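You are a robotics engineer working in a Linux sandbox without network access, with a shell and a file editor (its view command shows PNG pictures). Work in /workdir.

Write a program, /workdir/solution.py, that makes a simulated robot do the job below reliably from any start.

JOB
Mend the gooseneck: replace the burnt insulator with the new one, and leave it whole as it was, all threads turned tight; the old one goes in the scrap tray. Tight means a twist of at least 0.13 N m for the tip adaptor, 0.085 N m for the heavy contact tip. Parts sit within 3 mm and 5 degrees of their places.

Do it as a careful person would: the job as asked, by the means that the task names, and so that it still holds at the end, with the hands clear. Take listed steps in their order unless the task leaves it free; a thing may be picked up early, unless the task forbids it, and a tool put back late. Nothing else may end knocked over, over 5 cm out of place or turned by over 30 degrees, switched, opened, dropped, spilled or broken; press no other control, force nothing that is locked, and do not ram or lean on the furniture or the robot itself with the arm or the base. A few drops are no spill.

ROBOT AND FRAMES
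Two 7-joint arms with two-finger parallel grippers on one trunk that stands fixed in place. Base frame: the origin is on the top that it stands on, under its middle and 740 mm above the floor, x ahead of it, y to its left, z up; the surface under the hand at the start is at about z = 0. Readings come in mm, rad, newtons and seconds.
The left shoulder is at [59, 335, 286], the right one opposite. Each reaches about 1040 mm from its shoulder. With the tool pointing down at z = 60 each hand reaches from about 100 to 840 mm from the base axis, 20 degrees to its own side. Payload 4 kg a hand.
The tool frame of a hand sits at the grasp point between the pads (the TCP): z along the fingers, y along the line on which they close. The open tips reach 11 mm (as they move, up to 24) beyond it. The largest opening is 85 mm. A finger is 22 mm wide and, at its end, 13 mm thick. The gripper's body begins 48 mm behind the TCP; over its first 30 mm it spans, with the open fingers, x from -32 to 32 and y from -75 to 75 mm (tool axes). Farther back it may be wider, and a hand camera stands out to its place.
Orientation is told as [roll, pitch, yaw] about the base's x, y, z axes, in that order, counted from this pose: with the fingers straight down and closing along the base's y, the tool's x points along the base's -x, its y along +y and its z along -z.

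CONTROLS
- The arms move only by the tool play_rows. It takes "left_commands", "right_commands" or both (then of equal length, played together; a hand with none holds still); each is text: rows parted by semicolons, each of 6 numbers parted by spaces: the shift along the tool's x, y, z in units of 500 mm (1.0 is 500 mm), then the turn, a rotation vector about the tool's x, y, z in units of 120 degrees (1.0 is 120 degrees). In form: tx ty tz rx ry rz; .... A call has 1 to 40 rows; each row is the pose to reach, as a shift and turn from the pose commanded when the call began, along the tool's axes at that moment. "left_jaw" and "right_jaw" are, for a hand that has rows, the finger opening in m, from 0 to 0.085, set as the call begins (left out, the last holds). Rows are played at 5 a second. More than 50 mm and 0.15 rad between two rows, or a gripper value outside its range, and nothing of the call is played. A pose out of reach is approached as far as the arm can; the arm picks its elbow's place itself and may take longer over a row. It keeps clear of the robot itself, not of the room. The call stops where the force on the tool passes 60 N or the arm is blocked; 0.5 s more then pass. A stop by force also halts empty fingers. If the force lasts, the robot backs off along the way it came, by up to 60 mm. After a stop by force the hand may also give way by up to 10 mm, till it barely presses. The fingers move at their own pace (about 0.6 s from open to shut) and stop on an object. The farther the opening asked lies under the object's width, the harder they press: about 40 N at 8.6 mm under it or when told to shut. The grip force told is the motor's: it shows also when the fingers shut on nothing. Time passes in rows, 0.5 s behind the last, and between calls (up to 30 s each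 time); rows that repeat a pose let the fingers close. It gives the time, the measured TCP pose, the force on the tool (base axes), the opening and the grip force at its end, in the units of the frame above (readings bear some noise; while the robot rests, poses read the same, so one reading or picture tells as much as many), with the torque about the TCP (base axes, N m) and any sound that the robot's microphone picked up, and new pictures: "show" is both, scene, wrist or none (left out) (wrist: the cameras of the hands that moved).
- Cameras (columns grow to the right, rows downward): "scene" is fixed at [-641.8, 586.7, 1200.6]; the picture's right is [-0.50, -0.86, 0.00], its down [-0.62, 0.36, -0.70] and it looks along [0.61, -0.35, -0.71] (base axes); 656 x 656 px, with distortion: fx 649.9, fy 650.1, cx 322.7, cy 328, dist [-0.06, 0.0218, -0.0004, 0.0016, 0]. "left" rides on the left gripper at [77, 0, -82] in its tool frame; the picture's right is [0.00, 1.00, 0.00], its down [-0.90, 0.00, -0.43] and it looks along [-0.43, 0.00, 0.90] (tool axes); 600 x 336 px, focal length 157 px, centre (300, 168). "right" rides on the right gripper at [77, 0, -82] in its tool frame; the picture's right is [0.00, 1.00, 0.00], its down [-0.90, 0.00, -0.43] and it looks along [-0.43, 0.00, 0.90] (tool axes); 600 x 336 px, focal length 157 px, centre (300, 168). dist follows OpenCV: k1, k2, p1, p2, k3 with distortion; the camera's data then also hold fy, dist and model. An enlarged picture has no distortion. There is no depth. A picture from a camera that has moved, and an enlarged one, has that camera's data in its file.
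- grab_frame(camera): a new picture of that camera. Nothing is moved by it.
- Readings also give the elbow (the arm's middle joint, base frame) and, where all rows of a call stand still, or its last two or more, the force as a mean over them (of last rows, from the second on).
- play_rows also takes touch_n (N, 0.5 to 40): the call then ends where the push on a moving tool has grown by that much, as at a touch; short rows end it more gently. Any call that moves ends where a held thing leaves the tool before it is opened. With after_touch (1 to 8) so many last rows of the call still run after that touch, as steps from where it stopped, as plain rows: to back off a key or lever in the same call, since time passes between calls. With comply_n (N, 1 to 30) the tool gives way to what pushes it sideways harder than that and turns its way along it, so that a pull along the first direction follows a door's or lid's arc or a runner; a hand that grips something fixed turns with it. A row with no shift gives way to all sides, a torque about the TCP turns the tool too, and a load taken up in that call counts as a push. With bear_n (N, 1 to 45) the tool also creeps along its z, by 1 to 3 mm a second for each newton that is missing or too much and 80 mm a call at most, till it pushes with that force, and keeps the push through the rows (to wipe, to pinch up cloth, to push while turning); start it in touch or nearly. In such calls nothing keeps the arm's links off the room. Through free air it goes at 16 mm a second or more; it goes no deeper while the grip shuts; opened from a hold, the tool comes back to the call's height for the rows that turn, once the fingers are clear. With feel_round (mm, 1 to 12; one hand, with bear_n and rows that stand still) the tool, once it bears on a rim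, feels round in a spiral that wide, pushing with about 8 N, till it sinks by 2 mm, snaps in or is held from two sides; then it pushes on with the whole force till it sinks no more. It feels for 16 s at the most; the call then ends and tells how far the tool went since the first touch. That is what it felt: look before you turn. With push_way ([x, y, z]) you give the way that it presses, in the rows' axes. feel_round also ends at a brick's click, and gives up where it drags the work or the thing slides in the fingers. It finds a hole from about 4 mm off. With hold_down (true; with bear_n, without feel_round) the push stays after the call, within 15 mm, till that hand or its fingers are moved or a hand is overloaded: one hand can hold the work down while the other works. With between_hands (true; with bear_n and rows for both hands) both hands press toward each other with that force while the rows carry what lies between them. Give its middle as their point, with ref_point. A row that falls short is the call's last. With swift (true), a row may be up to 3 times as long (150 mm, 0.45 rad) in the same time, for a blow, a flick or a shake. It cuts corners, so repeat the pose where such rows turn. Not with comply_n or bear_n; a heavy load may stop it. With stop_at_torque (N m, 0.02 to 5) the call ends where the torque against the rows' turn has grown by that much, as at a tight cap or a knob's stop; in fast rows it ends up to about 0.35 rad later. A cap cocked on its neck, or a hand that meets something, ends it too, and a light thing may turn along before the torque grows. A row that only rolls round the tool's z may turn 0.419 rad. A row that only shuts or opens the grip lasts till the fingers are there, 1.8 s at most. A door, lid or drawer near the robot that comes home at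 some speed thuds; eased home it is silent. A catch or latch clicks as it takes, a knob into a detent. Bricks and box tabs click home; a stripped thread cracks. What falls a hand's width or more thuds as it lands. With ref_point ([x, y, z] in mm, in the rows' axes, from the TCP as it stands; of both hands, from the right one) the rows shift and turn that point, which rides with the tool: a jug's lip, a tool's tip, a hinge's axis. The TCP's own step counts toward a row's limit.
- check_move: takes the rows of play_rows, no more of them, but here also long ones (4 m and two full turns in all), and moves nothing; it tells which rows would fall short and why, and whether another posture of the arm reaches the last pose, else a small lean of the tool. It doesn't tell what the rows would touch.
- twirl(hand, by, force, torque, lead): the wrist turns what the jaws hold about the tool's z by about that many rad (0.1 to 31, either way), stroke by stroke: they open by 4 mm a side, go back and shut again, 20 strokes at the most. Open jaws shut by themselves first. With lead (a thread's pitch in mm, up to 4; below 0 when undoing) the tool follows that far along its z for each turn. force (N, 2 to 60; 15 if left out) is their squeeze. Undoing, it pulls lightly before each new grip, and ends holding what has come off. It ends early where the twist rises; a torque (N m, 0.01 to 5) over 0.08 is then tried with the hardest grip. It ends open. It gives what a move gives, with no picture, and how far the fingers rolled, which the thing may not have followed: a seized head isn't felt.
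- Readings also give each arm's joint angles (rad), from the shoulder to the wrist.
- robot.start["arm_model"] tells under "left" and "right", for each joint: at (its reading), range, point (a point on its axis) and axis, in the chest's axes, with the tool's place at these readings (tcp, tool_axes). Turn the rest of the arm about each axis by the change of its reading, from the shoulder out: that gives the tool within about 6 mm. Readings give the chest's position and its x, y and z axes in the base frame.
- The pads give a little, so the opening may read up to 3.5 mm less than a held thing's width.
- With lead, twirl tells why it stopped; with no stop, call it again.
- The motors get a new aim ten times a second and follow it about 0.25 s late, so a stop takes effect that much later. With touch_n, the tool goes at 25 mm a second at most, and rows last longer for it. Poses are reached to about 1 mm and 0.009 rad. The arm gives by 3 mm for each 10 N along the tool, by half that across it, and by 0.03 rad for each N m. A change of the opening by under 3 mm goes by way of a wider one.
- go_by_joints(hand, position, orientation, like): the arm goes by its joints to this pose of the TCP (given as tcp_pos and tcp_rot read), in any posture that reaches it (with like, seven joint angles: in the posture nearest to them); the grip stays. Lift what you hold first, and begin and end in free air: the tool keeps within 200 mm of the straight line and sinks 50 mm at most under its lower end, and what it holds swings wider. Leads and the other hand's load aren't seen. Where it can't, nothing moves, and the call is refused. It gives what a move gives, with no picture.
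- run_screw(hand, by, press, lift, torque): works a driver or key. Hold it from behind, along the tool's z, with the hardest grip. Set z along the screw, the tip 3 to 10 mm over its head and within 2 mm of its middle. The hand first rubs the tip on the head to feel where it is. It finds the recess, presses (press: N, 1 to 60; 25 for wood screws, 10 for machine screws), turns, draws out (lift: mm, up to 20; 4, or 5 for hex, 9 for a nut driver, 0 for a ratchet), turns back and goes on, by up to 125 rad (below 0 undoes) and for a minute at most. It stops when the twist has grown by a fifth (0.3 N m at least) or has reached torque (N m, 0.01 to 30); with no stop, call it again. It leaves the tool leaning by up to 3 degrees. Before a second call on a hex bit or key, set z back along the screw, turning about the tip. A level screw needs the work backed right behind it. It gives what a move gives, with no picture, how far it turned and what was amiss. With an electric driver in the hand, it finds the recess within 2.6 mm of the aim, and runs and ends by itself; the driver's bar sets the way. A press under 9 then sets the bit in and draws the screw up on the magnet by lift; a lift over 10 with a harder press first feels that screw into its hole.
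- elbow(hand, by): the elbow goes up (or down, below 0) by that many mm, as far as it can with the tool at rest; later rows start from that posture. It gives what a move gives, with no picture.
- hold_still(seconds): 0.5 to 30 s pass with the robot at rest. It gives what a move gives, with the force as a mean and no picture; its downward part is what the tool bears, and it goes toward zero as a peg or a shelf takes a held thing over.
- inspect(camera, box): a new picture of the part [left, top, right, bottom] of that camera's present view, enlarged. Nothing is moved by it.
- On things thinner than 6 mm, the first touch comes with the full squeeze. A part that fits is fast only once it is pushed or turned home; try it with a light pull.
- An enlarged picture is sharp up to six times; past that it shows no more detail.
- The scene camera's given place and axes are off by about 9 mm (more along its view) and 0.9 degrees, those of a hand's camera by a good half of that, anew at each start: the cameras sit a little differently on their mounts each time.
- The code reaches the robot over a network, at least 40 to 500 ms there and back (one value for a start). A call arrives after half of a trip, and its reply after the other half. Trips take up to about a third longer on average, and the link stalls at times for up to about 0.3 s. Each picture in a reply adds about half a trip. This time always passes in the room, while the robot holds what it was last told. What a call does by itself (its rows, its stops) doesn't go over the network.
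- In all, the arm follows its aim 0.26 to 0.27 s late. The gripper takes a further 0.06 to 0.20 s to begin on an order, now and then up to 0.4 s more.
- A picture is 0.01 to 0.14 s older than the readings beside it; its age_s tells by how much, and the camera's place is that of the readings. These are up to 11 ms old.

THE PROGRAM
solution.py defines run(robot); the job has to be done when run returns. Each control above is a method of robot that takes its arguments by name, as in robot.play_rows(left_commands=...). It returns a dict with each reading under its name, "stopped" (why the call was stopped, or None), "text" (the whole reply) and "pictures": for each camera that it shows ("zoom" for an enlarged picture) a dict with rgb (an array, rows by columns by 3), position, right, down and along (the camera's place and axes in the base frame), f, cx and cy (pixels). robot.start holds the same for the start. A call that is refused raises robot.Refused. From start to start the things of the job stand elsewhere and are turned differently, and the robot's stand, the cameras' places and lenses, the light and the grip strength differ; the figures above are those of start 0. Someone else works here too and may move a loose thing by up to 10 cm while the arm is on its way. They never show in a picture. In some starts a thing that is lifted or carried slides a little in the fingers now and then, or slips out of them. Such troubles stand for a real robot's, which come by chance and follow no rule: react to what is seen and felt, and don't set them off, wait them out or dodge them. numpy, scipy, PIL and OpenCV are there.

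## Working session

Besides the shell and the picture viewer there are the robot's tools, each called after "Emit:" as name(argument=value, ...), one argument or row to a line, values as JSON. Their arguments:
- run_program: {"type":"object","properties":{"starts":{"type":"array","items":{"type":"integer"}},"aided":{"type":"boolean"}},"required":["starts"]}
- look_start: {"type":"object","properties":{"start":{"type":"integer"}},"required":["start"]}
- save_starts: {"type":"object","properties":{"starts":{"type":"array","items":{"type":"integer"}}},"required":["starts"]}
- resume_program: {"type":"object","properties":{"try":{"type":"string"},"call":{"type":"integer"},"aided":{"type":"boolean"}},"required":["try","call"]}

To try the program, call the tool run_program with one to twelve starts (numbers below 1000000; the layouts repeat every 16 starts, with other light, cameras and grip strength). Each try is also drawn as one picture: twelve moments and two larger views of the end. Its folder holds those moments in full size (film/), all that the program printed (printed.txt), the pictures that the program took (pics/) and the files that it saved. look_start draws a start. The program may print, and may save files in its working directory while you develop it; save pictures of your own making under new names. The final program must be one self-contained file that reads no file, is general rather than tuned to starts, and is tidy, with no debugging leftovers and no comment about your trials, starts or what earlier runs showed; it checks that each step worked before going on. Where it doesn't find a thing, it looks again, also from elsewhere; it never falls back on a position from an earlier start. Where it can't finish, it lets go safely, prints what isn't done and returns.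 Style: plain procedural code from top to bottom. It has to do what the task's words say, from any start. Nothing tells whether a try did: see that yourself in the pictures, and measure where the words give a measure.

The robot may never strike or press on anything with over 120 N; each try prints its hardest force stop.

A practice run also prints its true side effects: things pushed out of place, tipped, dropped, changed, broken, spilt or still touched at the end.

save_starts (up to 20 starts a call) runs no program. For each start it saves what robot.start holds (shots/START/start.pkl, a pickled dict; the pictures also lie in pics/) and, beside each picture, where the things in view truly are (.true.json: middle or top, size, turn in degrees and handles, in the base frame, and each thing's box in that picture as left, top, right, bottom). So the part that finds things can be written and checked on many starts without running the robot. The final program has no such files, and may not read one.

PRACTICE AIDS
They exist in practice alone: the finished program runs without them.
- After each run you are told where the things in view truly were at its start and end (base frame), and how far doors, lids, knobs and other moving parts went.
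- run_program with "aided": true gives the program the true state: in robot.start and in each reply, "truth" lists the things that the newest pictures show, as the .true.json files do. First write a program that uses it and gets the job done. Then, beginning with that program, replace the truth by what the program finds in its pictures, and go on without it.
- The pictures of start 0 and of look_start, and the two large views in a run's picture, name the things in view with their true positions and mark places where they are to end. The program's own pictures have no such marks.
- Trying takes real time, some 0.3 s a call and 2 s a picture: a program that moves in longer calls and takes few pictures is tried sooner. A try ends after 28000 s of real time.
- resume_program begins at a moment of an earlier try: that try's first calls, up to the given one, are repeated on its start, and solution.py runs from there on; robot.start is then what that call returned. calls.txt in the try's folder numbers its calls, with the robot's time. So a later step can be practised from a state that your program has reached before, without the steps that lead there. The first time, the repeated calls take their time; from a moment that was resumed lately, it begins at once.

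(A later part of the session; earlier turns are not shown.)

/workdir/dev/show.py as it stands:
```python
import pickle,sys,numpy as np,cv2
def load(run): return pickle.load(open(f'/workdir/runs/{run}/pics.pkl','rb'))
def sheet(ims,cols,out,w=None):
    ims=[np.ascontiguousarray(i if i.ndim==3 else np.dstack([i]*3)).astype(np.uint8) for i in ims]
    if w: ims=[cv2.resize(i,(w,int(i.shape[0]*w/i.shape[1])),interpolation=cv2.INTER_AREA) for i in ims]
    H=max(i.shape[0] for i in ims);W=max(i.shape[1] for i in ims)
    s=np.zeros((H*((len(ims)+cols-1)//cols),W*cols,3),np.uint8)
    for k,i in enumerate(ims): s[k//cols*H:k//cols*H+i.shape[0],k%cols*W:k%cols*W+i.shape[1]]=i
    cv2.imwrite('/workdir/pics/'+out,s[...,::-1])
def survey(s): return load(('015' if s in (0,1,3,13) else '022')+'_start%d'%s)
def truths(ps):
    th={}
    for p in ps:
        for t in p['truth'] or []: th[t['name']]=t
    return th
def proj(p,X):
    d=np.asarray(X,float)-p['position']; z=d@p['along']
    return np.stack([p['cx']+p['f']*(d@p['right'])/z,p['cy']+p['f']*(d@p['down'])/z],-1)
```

```bash
cd /workdir && cat src/4_job.py
```

```text
# ---------------------------------------------------------------- finding the parts

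def home_of(name):
    return np.array([S.neck[0], S.neck[1], PARTS[name].home, 0, 0])


def note_place(name, place):
    S.place[name] = S.last_seen[name] = place
    if not on_neck(place):  # the bench under a known part counts as free
        S.bare |= apart(GRID, point_on(place, length_of(name) / 2)) < 30


def lose(hand):
    """Notes that the hand's part is gone and where to look for it. Gives its name."""
    name, S.load[hand] = S.load[hand].name, None
    S.last_seen[name] = np.r_[tool(hand)[0][:2], 0, 0, 0]
    return name


def close_view(hand, name, place):
    return zoom(hand, point_on(place, length_of(name) * (0.7 if stands(place) else 0.5)), 70 if stands(place) else 60 + length_of(name))


def confirm(hand, name):
    """Looks closely where the part is taken to be, and notes its place, or that it isn't there."""
    place = S.place.pop(name)
    if on_neck(place):
        places = home_of(name) + np.arange(-2, 22)[:, None] * Z
    else:
        places = around(place, 12, 1.5, [0] if stands(place) else [-0.2, -0.1, 0, 0.1, 0.2])
    found, score = fit(close_view(hand, name, place), name, places)
    if score > SURE:
        found[2] = max(found[2], PARTS[name].home * on_neck(found))
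        note_place(name, found)
    return score > SURE


def scan(hand, name, centre):
    """Looks for the part, standing or lying, within a hand's length of a point on the bench."""
    view = zoom(hand, np.r_[centre[:2], 20], 330)
    centre = np.r_[centre[:2], 0, 0, 0]
    standing = around(centre, 126, 2)
    lying = around(centre + np.pi / 2 * PITCH, 126, 4, np.arange(0, TURN if length_of(name) > 30 else np.pi, 0.2))
    standing[:, 2], lying[:, 2] = floor_at(standing), floor_at(lying) + radius_of(name)
    kinds = [standing, moved_along(lying, -length_of(name) / 2), home_of(name) + np.arange(0, 22)[:, None] * Z]
    found, score = max((fit(view, name, places, 2.5) for places in kinds), key=lambda pair: pair[1])
    if score > SURE:
        note_place(name, found)
    return score > SURE


def search(name):
    """Looks for the part where it was last seen, from several sides, and then farther off."""
    last = S.last_seen[name]
    stations = [(last, roll) for roll in (np.pi, 1.6, 4.7)]
    stations += [(last[:3] + 200 * toward(angle), np.pi) for angle in np.arange(0, TURN, HEX)]
    for centre, roll in stations:
        for hand in sorted((S.worker, other(S.worker)), key=lambda hand: apart(centre, SHOULDER[hand]) > 800):
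            if go(hand, overhead(hand, centre, 290, roll), jaw=85) is not None:
                mark_bare([look(hand)])
                if scan(hand, name, centre):
                    return
                break
    raise Setback('the %s is not to be seen' % name)


def align_camera(hand, name):
    """Finds the error of the camera's mount by looking at one part from several sides."""
    start, views, places = S.aim[hand], [], []
    for rise, turn in ((45, 0), (45, 1), (20, -1), (0, 1), (0, 0)):
        goals = [np.r_[S.place[name][:2], start[2:]] + rise * Z + share * turn * YAW for share in (1, 0.6)]
        if go(hand, goals) is None:
            continue
        view = close_view(hand, name, S.place[name])
        moves = [X, Y] if stands(S.place[name]) else [X, Y, 0.06 * YAW]
        found, score = refine(view, name, around(S.place[name], 24, 1), moves)
        if score > SURE:
            views, places, S.place[name] = views + [view], places + [found], found
        if rise:
            look(hand)
    if len(views) < 4:
        raise Setback('the %s is not clearly seen' % name)
    place = calibrate(views, name, places)[0]
    place, misfit = calibrate(views, name, [refine(view, name, around(place, 2, 1), moves)[0] for view in views])
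    if misfit > 1.5:
        raise Setback('the views of the %s disagree' % name)
    note_place(name, place)
    S.aligned.add(hand)


def look_round(hand):
    rolls = (1.05, np.pi, 5.24)
    angle = bearing(hand, S.aim[hand])
    for roll in rolls[::1 if S.aim[hand][3] - angle < np.pi else -1]:
        pose = np.r_[S.aim[hand][:3], angle + roll, 0]
        if first_short_row(hand, rows_along(S.aim[hand], [pose], 40, 1.0)) is None:
            play(hand, [pose, pose])
            look(hand)
    S.wood[hand] = wood_colour([view for view in S.views if view.hand == hand])


def find_the_gooseneck():
    for hand in HANDS:
        if S.neck is None and hand in S.wood:  # look from somewhere else than before
            angle = bearing(hand, S.aim[hand]) - OUTWARD[hand] * 0.3
            pose = np.r_[SHOULDER[hand][:2] + 400 * toward(angle)[:2], 430, S.aim[hand][3:]]
            if first_short_row(hand, [pose]) is None:
                play(hand, [pose])
        look_round(hand)
    S.neck = find_gooseneck(S.views)
    if S.neck is None:
        raise Setback('the gooseneck is not in sight')
    S.worker = min(HANDS, key=lambda hand: abs(apart(S.neck, SHOULDER[hand]) - 520))


def measure_the_gooseneck():
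    hand = S.worker
    note_place('nozzle', home_of('nozzle'))
    if go(hand, overhead(hand, S.neck, 245, np.pi + OUTWARD[hand] * 1.6), jaw=50) is None:
        raise Setback('the gooseneck is out of reach')
    align_camera(hand, 'nozzle')
    site = find_gooseneck(S.views, S.neck)
    S.neck = np.r_[S.place['nozzle'][:2], S.neck[2] if site is None else site[2]]
    S.hex = S.neck[2]
    for name in ('guard', 'head', 'burnt insulator'):
        note_place(name, home_of(name))
    S.window = [wrist_limit(hand, -1), wrist_limit(hand, 1)]
    S.tray, S.leaflet = find_tray(S.views), find_leaflet(S.views)
    mark_bare(S.views)
    red = match(S.views, [('red', 1.0, border(-5, 5, 5, 10, 3))], [0], 0.15, S.neck, 450)
    S.last_seen['new insulator'] = np.r_[S.neck[:2], 0, 0, 0]
    if red is not None:
        note_place('new insulator', np.r_[red[:2], 0, 0, 0])


def wrist_limit(hand, sense):
    """The farthest yaw to which the hand can turn over the gooseneck in that sense."""
    end = bearing(hand, S.neck) + ROLLS[-(sense > 0)]
    for height in (165, 205):
        start = np.r_[S.neck[:2], height, S.aim[hand][3], 0]
        rows = [start] + rows_along(start, [start + (end - start[3]) * YAW], 40, 0.15)
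        short = first_short_row(hand, rows)
        end = rows[-1 if short is None else max(short - 2, 0)][3]
    return end


# ---------------------------------------------------------------- picking up and setting down

def opening(name):
    return 2 * radius_of(name) + 18


def grasps(hand, name, place, righting):
    """Poses for gripping the part. A lying one is gripped from above, or, for righting it,
    with the hand leaning over its top end, so that it leans back once the part stands."""
    part, angle = PARTS[name], bearing(hand, place)
    if stands(place):
        yaws = S.hex + HEX * np.arange(6) if name == 'head' else angle + ROLLS
        pitches = [0] if on_neck(place) else [0, -0.3, 0.3, -0.6, 0.6]
        pad = point_on(place, part.grip - 16)
        return [pose_at(hand, pad + 2.5 * bool(pitch) * UP - 16 * frame([0, 0, 0, yaw, pitch])[:, 2], yaw, pitch)
                for yaw in yaws for pitch in pitches]
    poses = []
    for side, pitch in ((0, 0.9), (np.pi, -0.67)) if righting else ((0, 0), (np.pi, 0)):
        lean = abs(pitch)
        height = place[2] - radius_of(name) + 2 + 24 * np.cos(lean) + 11 * np.sin(lean)
        point = point_on(place, part.waist - 8.5 + 24 * np.sin(lean) + 11 * np.cos(lean))
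        poses.append(pose_at(hand, np.r_[point[:2], height], place[3] + side, pitch))
    return poses


def approach(name, user, righting):
    """Brings a hand over the part, by preference its user. Gives the hand and its grasp."""
    place = S.place[name]
    choices = [(user, True)] if righting and not stands(place) else []
    for hand, leaning in choices + [(user, False), (other(user), False)]:
        poses = grasps(hand, name, place, leaning)
        goal = go(hand, ranked(hand, poses, opening(name), place), 55, opening(name))
        if goal is not None:
            return hand, goal, leaning
    del S.place[name]
    raise Setback('no hand can get at the %s' % name)


def hover(name, user, righting=False):
    """Ends with a hand over the part, which it has just seen. Gives the hand and its grasp."""
    for _ in range(5):
        if name not in S.place:
            search(name)
        expected = S.place[name]
        hand, goal, leaning = approach(name, user, righting)
        if hand not in S.aligned:
            try:
                align_camera(hand, name)
            except Setback:
                del S.place[name]
                raise
        elif confirm(hand, name) and apart(S.place[name], expected) < 4:
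            poses = grasps(hand, name, S.place[name], leaning)
            return hand, min(poses, key=lambda pose: np.linalg.norm((pose - goal)[3:]))
    raise Setback('the %s is not where it seems to be' % name)


def grab(name, user, righting):
    """Grips the part and lifts it. Gives the hand that has it."""
    hand, goal = hover(name, user, righting)
    place = S.place[name]
    play(hand, [np.r_[S.aim[hand][:3], goal[3:]]])
    if lower(hand, goal, 0, 4) > 3:
        raise Setback('the fingers met something beside the %s' % name)
    width = PARTS[name].width if stands(place) else 2 * radius_of(name)
    if abs(set_jaw(hand, 0) - width) > 2:
        raise Setback('the %s is not rightly between the fingers' % name)
    if name == 'head' and on_neck(place):
        unscrew(hand)
        place = np.r_[place[:2], tool(hand)[0][2] - PARTS[name].grip, 0, 0]
    position, axes = tool(hand)
    S.load[hand] = SimpleNamespace(name=name, foot=(place[:3] - position) @ axes * [1, 0, 1],
                                   axis=unit(axis_of(place) @ frame(S.aim[hand]) * [1, 0, 1]))
    del S.place[name]
    play(hand, rows_along(S.aim[hand], [S.aim[hand] + 12 * Z], 4) +
         [S.aim[hand] + (PARTS[name].draw if on_neck(place) else 35) * Z], 12)
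    check_load(hand)
    return hand


def check_load(hand):
    if S.read[hand + '_grip_width'] < 8:
        raise Setback('the %s is no longer in the fingers' % lose(hand))


def upright_pitch(hand):
    """The hand's pitch at which the part in it stands upright."""
    axis = S.load[hand].axis
    return np.arctan2(axis[0], -axis[2])


def holding_pose(hand, point, height, yaw, pitch):
    """The pose that brings the held part's axis, at that height over its foot, to the point."""
    load = S.load[hand]
    return pose_at(hand, point[:3] - frame([0, 0, 0, yaw, pitch]) @ (load.foot + height * load.axis), yaw, pitch)


def upright_poses(hand, place):
    return [holding_pose(hand, place, 0, bearing(hand, place) + roll, upright_pitch(hand)) for roll in ROLLS]


def held_place(hand, pose):
    load, axes = S.load[hand], frame(pose)
    axis = axes @ load.axis
    return np.r_[pose[:3] + axes @ load.foot, np.arctan2(axis[1], axis[0]), np.arccos(np.clip(axis[2], -1, 1))]


def release(hand, place):
    """Lets the part go at that place and rises. Tells whether it is then seen there."""
    name, S.load[hand] = S.load[hand].name, None
    if name == 'head':
        S.hex = S.aim[hand][3]
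    set_jaw(hand, opening(name))
    note_place(name, place)
    play(hand, [S.aim[hand] + 55 * Z] * 2, 15)
    return confirm(hand, name)


def free_spots(hands):
    """Points on the bare bench that these hands can get at, the handiest first."""
    clear = cv2.distanceTransform(S.bare.astype(np.uint8), cv2.DIST_L2, 5) * CELL
    free = (clear > 28) & (apart(GRID, S.neck) > 110)
    for hand in hands:
        free &= np.abs(apart(GRID, SHOULDER[hand]) - 475) < 190
    for name, place in S.place.items():
        free &= apart(GRID, point_on(place, length_of(name) / 2)) > 95
    if S.tray is not None:
        free &= ~within(GRID, S.tray, -100, 100, 85)
    cost = apart(GRID, S.neck) - 2 * np.minimum(clear, 60)
    for column, distance in ((SHOULDER['left'], 220), (SHOULDER['right'], 220), (0 * UP, 160)):
        cost += 2 * np.maximum(distance - apart(GRID, column), 0)
    if len(hands) == 1 and S.tray is not None and apart(S.tray, SHOULDER[S.worker]) > 650:
        cost += 100 * (apart(GRID, S.tray) < 300)  # the way to the tray is kept for handing over
    spots = []
    while free.any() and len(spots) < 25:
        spots.append(np.r_[GRID[free][np.argmin(cost[free])], 0, 0, 0])
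        free &= apart(GRID, spots[-1]) > 35
    return spots


def set_down(hand, user):
    """Puts the held part on a free spot for its user: upright if the grip allows, else lying
    so that it can be righted there."""
    name = S.load[hand].name
    upright = abs(upright_pitch(hand)) < 1.1
    for spot in free_spots({hand, user}):
        if upright:
            poses = upright_poses(hand, spot)
        else:
            pitch = upright_pitch(hand) - np.copysign(np.pi / 2, upright_pitch(hand))
            poses = [holding_pose(hand, spot[:3] + radius_of(name) * UP, PARTS[name].waist,
                                  bearing(hand, spot) + roll, pitch) for roll in ROLLS]
            poses = [pose for pose in poses if name == 'burnt insulator' or
                     ranked(user, grasps(user, name, held_place(hand, pose), True), opening(name))]
        goal = go(hand, ranked(hand, poses, opening(name))[:6], 35)
        if goal is not None:
            check_load(hand)
            if lower(hand, goal, 4, 2.5) < 15:
                return release(hand, held_place(hand, goal))
            shift(hand, 40 * Z, 15)
            S.bare &= apart(GRID, spot) > 15
    raise Setback('there is no free spot for the %s' % name)


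def take(name, user, righting=True):
    """Ends with the part in its user's fingers, if need be by way of a spot on the bench."""
    for _ in range(4):
        hand = grab(name, user, righting)
        if hand == user and (not righting or abs(upright_pitch(hand)) < 0.05):
            return
        set_down(hand, user)
    raise Setback('the %s could not be gripped upright' % name)


# ---------------------------------------------------------------- the threads

def flats_yaw(sense, offset=0.0):
    """The first yaw, going through the wrist's range in that sense, at which the pads meet the
    head's flats, or lie by that offset to them."""
    start = S.window[sense < 0]
    return start + sense * ((sense * (S.hex + offset - start)) % HEX)


def stroke(hand, sense, **options):
    """Grips the tip anew and turns it by up to half a turn; sense 1 undoes.
    Tells whether the turn ended early."""
    start = flats_yaw(sense)
    play(hand, [S.aim[hand], np.r_[S.aim[hand][:3], start, 0]], jaw=26)
    if abs(set_jaw(hand, 0) - PARTS['head'].width) > 2:
        raise Setback('the contact tip is not between the fingers')
    turn = np.clip(S.window[sense > 0] - start, -np.pi, np.pi)
    lowest = PARTS['head'].home + PARTS['head'].grip
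    rise = np.clip(S.aim[hand][2] + LEAD * turn / TURN, lowest, lowest + THREAD) - S.aim[hand][2]
    stopped = shift(hand, turn * YAW + rise * Z, **options)
    S.hex = S.aim[hand][3]
    return stopped


def unscrew(hand):
    """Turns the gripped head till a light pull lifts it."""
    for _ in range(24):
        before = S.aim[hand]
        if not shift(hand, 5 * Z, 1.5, touch_n=4) and abs(S.read[hand + '_force'][2]) < 4:
            return
        play(hand, [before])
        stroke(hand, 1)
    raise Setback('the head does not come out')


def loosen_adaptor():
    """Breaks the adaptor loose, so that the tip stays tight in it as the head is unscrewed.
    The pads reach only its corners, as the diffuser above it is wider than its flats."""
    hand, goal = hover('head', S.worker)
    for offset in (0, 0.3, -0.3):
        start = flats_yaw(1, HEX / 2 - 0.15 + offset)
        play(hand, [np.r_[S.aim[hand][:3], start, 0]])
        if lower(hand, np.r_[goal[:2], PARTS['head'].home + 36], 0, 4) > 3:
            raise Setback('the fingers met something beside the head')
        gripped = set_jaw(hand, 0) > 18.75
        if gripped:
            shift(hand, 0.26 * YAW)
            shift(hand, 0.26 * YAW)
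            gripped = S.read[hand + '_grip_width'] > 18.75
        set_jaw(hand, opening('head'))
        if gripped:
            S.hex = S.aim[hand][3] - HEX / 2 + 0.15
            shift(hand, 70 * Z, 15)
            return
    raise Setback('the pads slip on the adaptor')


def screw_in_head():
    hand, goal = hover('head', S.worker)
    if lower(hand, goal, 0, 4) > 3:
        raise Setback('the fingers met something beside the head')
    for _ in range(24):
        if stroke(hand, -1, stop_at_torque=0.1) and tighten(hand):
            break
    else:
        raise Setback('the head does not get tight')
    set_jaw(hand, opening('head'))
    play(hand, [S.aim[hand] + 55 * Z] * 2, 15)
    if not confirm(hand, 'head') or abs(S.place['head'][2] - PARTS['head'].home) > 2.5:
        raise Setback('the head is not home')


def tighten(hand):
    """Turns on in small steps. Tells whether the twist got high enough. It is read right after
    each step, as the pads creep, and as a mean over three steps, as it is noisy."""
    twists = []
    while len(twists) < 24 and S.aim[hand][3] - 0.07 > S.window[0]:
        shift(hand, -0.07 * YAW)
        twists.append(S.read[hand + '_moment'][2])
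        if S.read[hand + '_grip_width'] < 13:  # the pads still lie on the flats
            S.hex = S.aim[hand][3]
        if sum(twists[-3:]) > 3 * TIGHT:
            return True
    return False


# ---------------------------------------------------------------- the steps of the job

def take_off(name):
    if name in S.place and not on_neck(S.place[name]) and stands(S.place[name]):
        return
    take(name, S.worker)
    if not set_down(S.worker, S.worker):
        raise Setback('the %s is not where it was put' % name)


def in_tray(name):
    return name in S.place and S.place[name][2] < 30 and within(S.place[name], S.tray, -65, 65, 50)


def tray_poses(hand, height):
    """Poses that bring what is that far beyond the TCP to the middle of the tray."""
    return [pose_at(hand, np.r_[S.tray[:2], 14] - height * frame([0, 0, 0, yaw, pitch])[:, 2], yaw, pitch)
            for yaw in bearing(hand, S.tray) + ROLLS for pitch in (0, -0.3, 0.3, -0.6, 0.6)]


def look_for_tray(hand):
    """Notes the tray's site as seen from over it, or else from the bench around."""
    centre = S.neck if S.tray is None else S.tray
    for station in [centre] + [centre + 200 * toward(angle) for angle in np.arange(0, TURN, HEX)]:
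        if go(hand, overhead(hand, station, 260)) is not None:
            site = find_tray([look(hand)])
            if site is not None:
                S.tray = site
                return
    raise Setback('the scrap tray is not in sight')


def scrap_burnt_insulator():
    name = 'burnt insulator'
    if S.tray is None:
        look_for_tray(S.worker)
    if name not in S.place:
        search(name)
    if in_tray(name):
        return
    hands = [hand for hand in (S.worker, other(S.worker)) if ranked(hand, tray_poses(hand, 18), opening(name))]
    if not hands:
        S.tray = None
        raise Setback('the scrap tray is out of reach')
    hand = hands[0]
    take(name, hand, righting=False)
    for _ in range(3):
        goal = go(hand, ranked(hand, tray_poses(hand, 18), opening(name)), 90)
        if goal is None:
            raise Setback('the %s hand does not get to the tray' % hand)
        expected, site = S.tray, find_tray([look(hand)])
        if site is None:
            look_for_tray(hand)
            continue
        S.tray = site
        if apart(site, expected) < 15:
            check_load(hand)
            if lower(hand, goal, 8, 3) > 10:
                raise Setback('the hand met something over the tray')
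            if not release(hand, np.r_[held_place(hand, S.aim[hand])[:2], 4, 0, 0]):
                search(name)
            if in_tray(name):
                return
            break
    raise Setback('the burnt insulator is not in the tray')


def put_on(name):
    """Sets the part on the gooseneck; the head as far as the start of its thread."""
    hand = S.worker
    seat = home_of(name) + (THREAD * Z if name == 'head' else 0)
    take(name, hand)
    goal = go(hand, ranked(hand, upright_poses(hand, seat), opening(name), seat), PARTS[name].draw)
    if goal is None:
        raise Setback('the hand does not get over the gooseneck')
    check_load(hand)
    press = dict(bear_n=10, push_way=(-UP @ S.axes[hand]).tolist())
    if lower(hand, goal, 3, 2.5) > (3 if name == 'nozzle' else 1.5):
        play(hand, [S.aim[hand]] * 3, feel_round=4, **press)
    if name == 'nozzle':
        play(hand, [S.aim[hand]] * 10, **press)
    if tool(hand)[0][2] - goal[2] > 4.5:
        raise Setback('the %s does not go on' % name)
    if not release(hand, seat) or S.place[name][2] - seat[2] > 2.5:
        raise Setback('the %s does not sit in its place' % name)


def back_off():
    """After a setback: sets down what is held and lifts the hand clear."""
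    for hand in HANDS:
        if S.neck is None or S.resting[hand]:
            continue
        if S.load[hand]:
            check_load(hand)
            shift(hand, np.clip(290 - S.aim[hand][2], 0, PARTS[S.load[hand].name].draw) * Z, 12)
            set_down(hand, hand)
        else:
            set_jaw(hand, max(S.read[hand + '_grip_width'], 46))
            shift(hand, np.clip(260 - S.aim[hand][2], 0, 70) * Z, 15)


def persist(step, *arguments):
    """Tries a step several times. Tells whether it got done."""
    for attempt in range(7):
        try:
            if attempt:
                back_off()
            step(*arguments)
            return True
        except (Setback, S.robot.Refused) as setback:
            print('Setback:', setback)
    return False


def clear_hands():
    """Lets go of what is held, on the bench below if nowhere else, and draws the arms back."""
    for hand in HANDS:
        if S.load[hand]:
            lower(hand, np.r_[S.aim[hand][:2], 25], 0, 2.5)
            release(hand, held_place(hand, S.aim[hand]))
        if S.neck is not None and not S.resting[hand]:
            rest(hand)


def begin(robot):
    S.robot, S.read = robot, dict(robot.start)
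    S.aim, S.axes, S.wood, S.place, S.last_seen = {}, {}, {}, {}, {}
    S.neck = S.tray = S.leaflet = None
    S.views, S.aligned = [], set()
    S.bare = np.zeros(GRID.shape[:2], bool)
    S.mount = {hand: np.zeros(6) for hand in HANDS}
    S.load = dict.fromkeys(HANDS)
    S.resting = dict.fromkeys(HANDS, False)
    S.first_view = {hand: (make_view(hand, robot.start['pictures'][hand]), tool(hand)) for hand in HANDS}
    for hand in HANDS:
        take_measured_aim(hand)


def run(robot):
    begin(robot)
    steps = [('find the gooseneck', find_the_gooseneck),
             ('measure the gooseneck', measure_the_gooseneck),
             ('take off the nozzle', take_off, 'nozzle'),
             ('take off the spatter guard', take_off, 'guard'),
             ('loosen the tip adaptor', loosen_adaptor),
             ('unscrew the adaptor with diffuser and tip', take_off, 'head'),
             ('put the burnt insulator in the scrap tray', scrap_burnt_insulator),
             ('put on the new insulator', put_on, 'new insulator'),
             ('set in the adaptor with diffuser and tip', put_on, 'head'),
             ('turn the threads tight', screw_in_head),
             ('put on the spatter guard', put_on, 'guard'),
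             ('push on the nozzle', put_on, 'nozzle')]
    while steps and persist(*steps[0][1:]):
        steps.pop(0)
    if steps:
        persist(back_off)
    persist(clear_hands)
    print('Not done: %s.' % '; '.join(step[0] for step in steps) if steps else 'The gooseneck is mended.')
```

```bash
cd /workdir && cat dev/hooks.py dev/ed.py dev/rv.py; ls runs | tail -30
```

```text
# ================= dev hooks
import pickle, traceback, time as _time
np.set_printoptions(precision=2, suppress=True, linewidth=220)
D = SimpleNamespace(f=None, pics=[], truth={}, n=0, depth=0, stage='')
def log(*a):
    if D.f is None: D.f = open('log.txt', 'w')
    print('%6.1f #%d' % (S.read['time_s'], D.n), ' ' * D.depth, *a, file=D.f, flush=True)
TN = {'nozzle': 'push-on nozzle', 'guard': 'spatter guard', 'head': 'heavy contact tip', 'burnt insulator': 'burnt insulator', 'new insulator': 'insulator'}
def tr(name):
    t = D.truth.get(TN.get(name, name))
    return 'T(%s tilt %s yaw %s @%d)' % (t['centre'], t['tilt'], t['yaw'], t['n']) if t and 'centre' in t else 'T(-)'
_call = call
def call(name, **a):
    r = _call(name, **a); D.n += 1
    if 'pictures' in r and r['pictures']:
        for t in r.get('truth') or []: D.truth[t['name']] = dict(t, n=D.n)
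        for k, p in r['pictures'].items():
            if k == 'scene': continue
            q = {x: y for x, y in p.items() if x != 'rgb'}; h = a.get('camera', k)
            q.update(jpg=cv2.imencode('.png', p['rgb'])[1], hand=h, truth=r.get('truth'), n=D.n, stage=D.stage, mount=S.mount[h].copy(), wood=S.wood.get(h), aim=S.aim[h].copy(), place=dict(S.place), load=S.load[h] and vars(S.load[h]), neck=S.neck, tray=S.tray)
            D.pics.append(q)
    if name in ('play_rows', 'go_by_joints'):
        h = a.get('hand') or ('left' if 'left_commands' in a else 'right')
        notes = [l[:140] for l in r['text'].split('\n') if not l.startswith(('time', 'left_', 'right_', 'chest', 'stops so far')) and 'allow' not in l]
        notes = ['TOUCH' if 'as much as was asked' in l else l for l in notes]
        log('.', h[0], np.array(r[h + '_tcp_pos']), np.array(r[h + '_tcp_rot']), 'F', r[h + '_force'], 'Mz', r[h + '_moment'][2], 'w', r[h + '_grip_width'], {k: v for k, v in a.items() if 'commands' not in k and k not in ('like', 'push_way', 'position', 'orientation')} or '', notes or '')
        if 'left the tool' in (r['stopped'] or ''): log('TROUBLE drop')
    if name == 'check_move' and 'every row' not in r['text']: log('. check', r['text'][:200].replace('\n', ' '))
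    return r
def wrap(fname, after=None):
    f = globals()[fname]
    def g(*a, **k):
        short = [x if isinstance(x, (str, int, float, bool)) else x if isinstance(x, np.ndarray) and x.size < 7 else '[%d]' % len(x) if isinstance(x, list) else '_' for x in a]
        if after is None: log('>', fname, *short); D.stage = fname + ' ' + ' '.join(x for x in short if isinstance(x, str))
        D.depth += 1
        try: r = f(*a, **k)
        except Setback as e:
            if not getattr(e, 'told', 0): log('SETBACK', e); e.told = 1
            raise
        finally: D.depth -= 1
        if after: log('=', fname, *short, '->', after(r, *a))
        return r
    globals()[fname] = g
for n in 'find_the_gooseneck measure_the_gooseneck take_off loosen_adaptor scrap_burnt_insulator put_on screw_in_head back_off clear_hands search align_camera grab set_down release rest unscrew look_for_tray'.split(): wrap(n)
def _mid(name, p): return point_on(p, length_of(name) / 2 if name != 'head' else 52.5)
wrap('refine', lambda r, v, name, *a: '%.2f mid %s %s %s' % (r[1], _mid(name, r[0]), r[0][3:], tr(name)))
wrap('go', lambda r, *a: r)
wrap('lower', lambda r, *a: '%.1f' % r)
wrap('tighten', lambda r, *a: r)
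wrap('calibrate', lambda r, *a: (r, S.mount[a[0][0].hand] * [1, 1, 1, 1e3, 1e3, 1e3]))
wrap('wrist_limit', lambda r, h, *a: np.degrees(r - bearing(h, S.neck)).round())
for n, t in (('find_tray', 'scrap tray'), ('find_gooseneck', 'push-on nozzle'), ('find_leaflet', 'leaflet')): wrap(n, lambda r, *a, t=t: '%s %s' % (r, tr(t)))
_run = run
def run(robot):
    try: _run(robot)
    except SystemExit: pass
    except Exception: print(traceback.format_exc()[-900:]); log(traceback.format_exc())
    finally:
        pickle.dump(D.pics, open('pics.pkl', 'wb')); np.save('bare.npy', S.bare)
_refine = refine
def refine(view, name, *a):
    r = _refine(view, name, *a)
    for q in D.pics[::-1]:
        if np.allclose(q['position'], view.position) and q['f'] == view.f: q.setdefault('fits', []).append((name, r[0], r[1])); break
    return r
import re
def sub(file, old, new):
    s=open('/workdir/src/'+file).read()
    assert s.count(old)==1,(file,s.count(old),old[:80])
    open('/workdir/src/'+file,'w').write(s.replace(old,new))
def fn(file, name, new):
    s=open('/workdir/src/'+file).read()
    m=re.search(r'^def %s\(.*?(?=^def |^# ---|^class |\Z)'%name,s,re.S|re.M); assert m,name
    open('/workdir/src/'+file,'w').write(s[:m.start()]+(new.strip('\n')+'\n\n\n' if new else '')+s[m.end():])
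import sys,time; sys.path.insert(0,'/workdir/dev')
from show import *
import glob
exec(''.join(open(f).read() for f in sorted(glob.glob('/workdir/src/*.py'))))
np.set_printoptions(precision=2,suppress=True,linewidth=200)
TN = {'nozzle': 'push-on nozzle', 'guard': 'spatter guard', 'head': 'heavy contact tip', 'burnt insulator': 'burnt insulator', 'new insulator': 'insulator'}
def pics(run):
    ps=load(run)
    for p in ps: p['rgb']=cv2.imdecode(p['jpg'],1)
    return ps
def use(p):
    S.mount={p['hand']:p['mount']}; S.wood={p['hand']:p['wood']}; S.neck=p['neck']; S.tray=p['tray']
    return make_view(p['hand'],p)
def outline(view,name,place):
    points = contour(name, stands(place))
    height, radius, angle = (np.array([p[k] for p in points])[:, None] for k in range(3))
    axis=axis_of(place); sight=camera(view)[0]-point_on(place,length_of(name)/2); facing=sight@axis
    near=unit(sight-facing*axis)*(1 if facing>0 else -1)
    return project(view,place[:3]+height*axis+radius*(np.cos(angle)*near+np.sin(angle)*np.cross(axis,near)))
def drawn(p,fits=None,text=''):
    v=use(p); im=p['rgb'].copy()
    fits=p.get('fits',[]) if fits is None else fits
    if fits:
        name,place,score=max(fits,key=lambda f:f[2]); text+=' %.2f'%score
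        for u in outline(v,name,place): cv2.circle(im,tuple(int(x) for x in u.round()),2,(0,255,255),-1)
    cv2.putText(im,'#%d %s%s'%(p['n'],p['stage'][:22],text),(4,22),0,0.7,(255,255,0),2)
    return im
def true_of(p,name):
    for t in p['truth'] or []:
        if t['name']==TN.get(name,name): return t
if __name__=='__main__':
    ps=pics(sys.argv[1]); a,b=(int(sys.argv[2]),int(sys.argv[3])) if len(sys.argv)>3 else (0,1e9)
    sel=[p for p in ps if a<=p['n']<=b and (p['f']>160 or len(sys.argv)>4)]
    print(len(sel),[p['rgb'].shape for p in sel][:3])
    sheet([drawn(p) for p in sel],6 if len(sel)>8 else 4,'v.png',w=320 if len(sel)>8 else 480)
017_start12
017_start18
017_start25
017_start28
017_start34
017_start9
018_start18
019_start34
020_start34
021_start34
022_start10
022_start11
022_start12
022_start14
022_start15
022_start2
022_start4
022_start5
022_start6
022_start7
022_start8
022_start9
023_start2
023_start4
024_start0
024_start1
024_start14
024_start3
024_start4
024_start8
```

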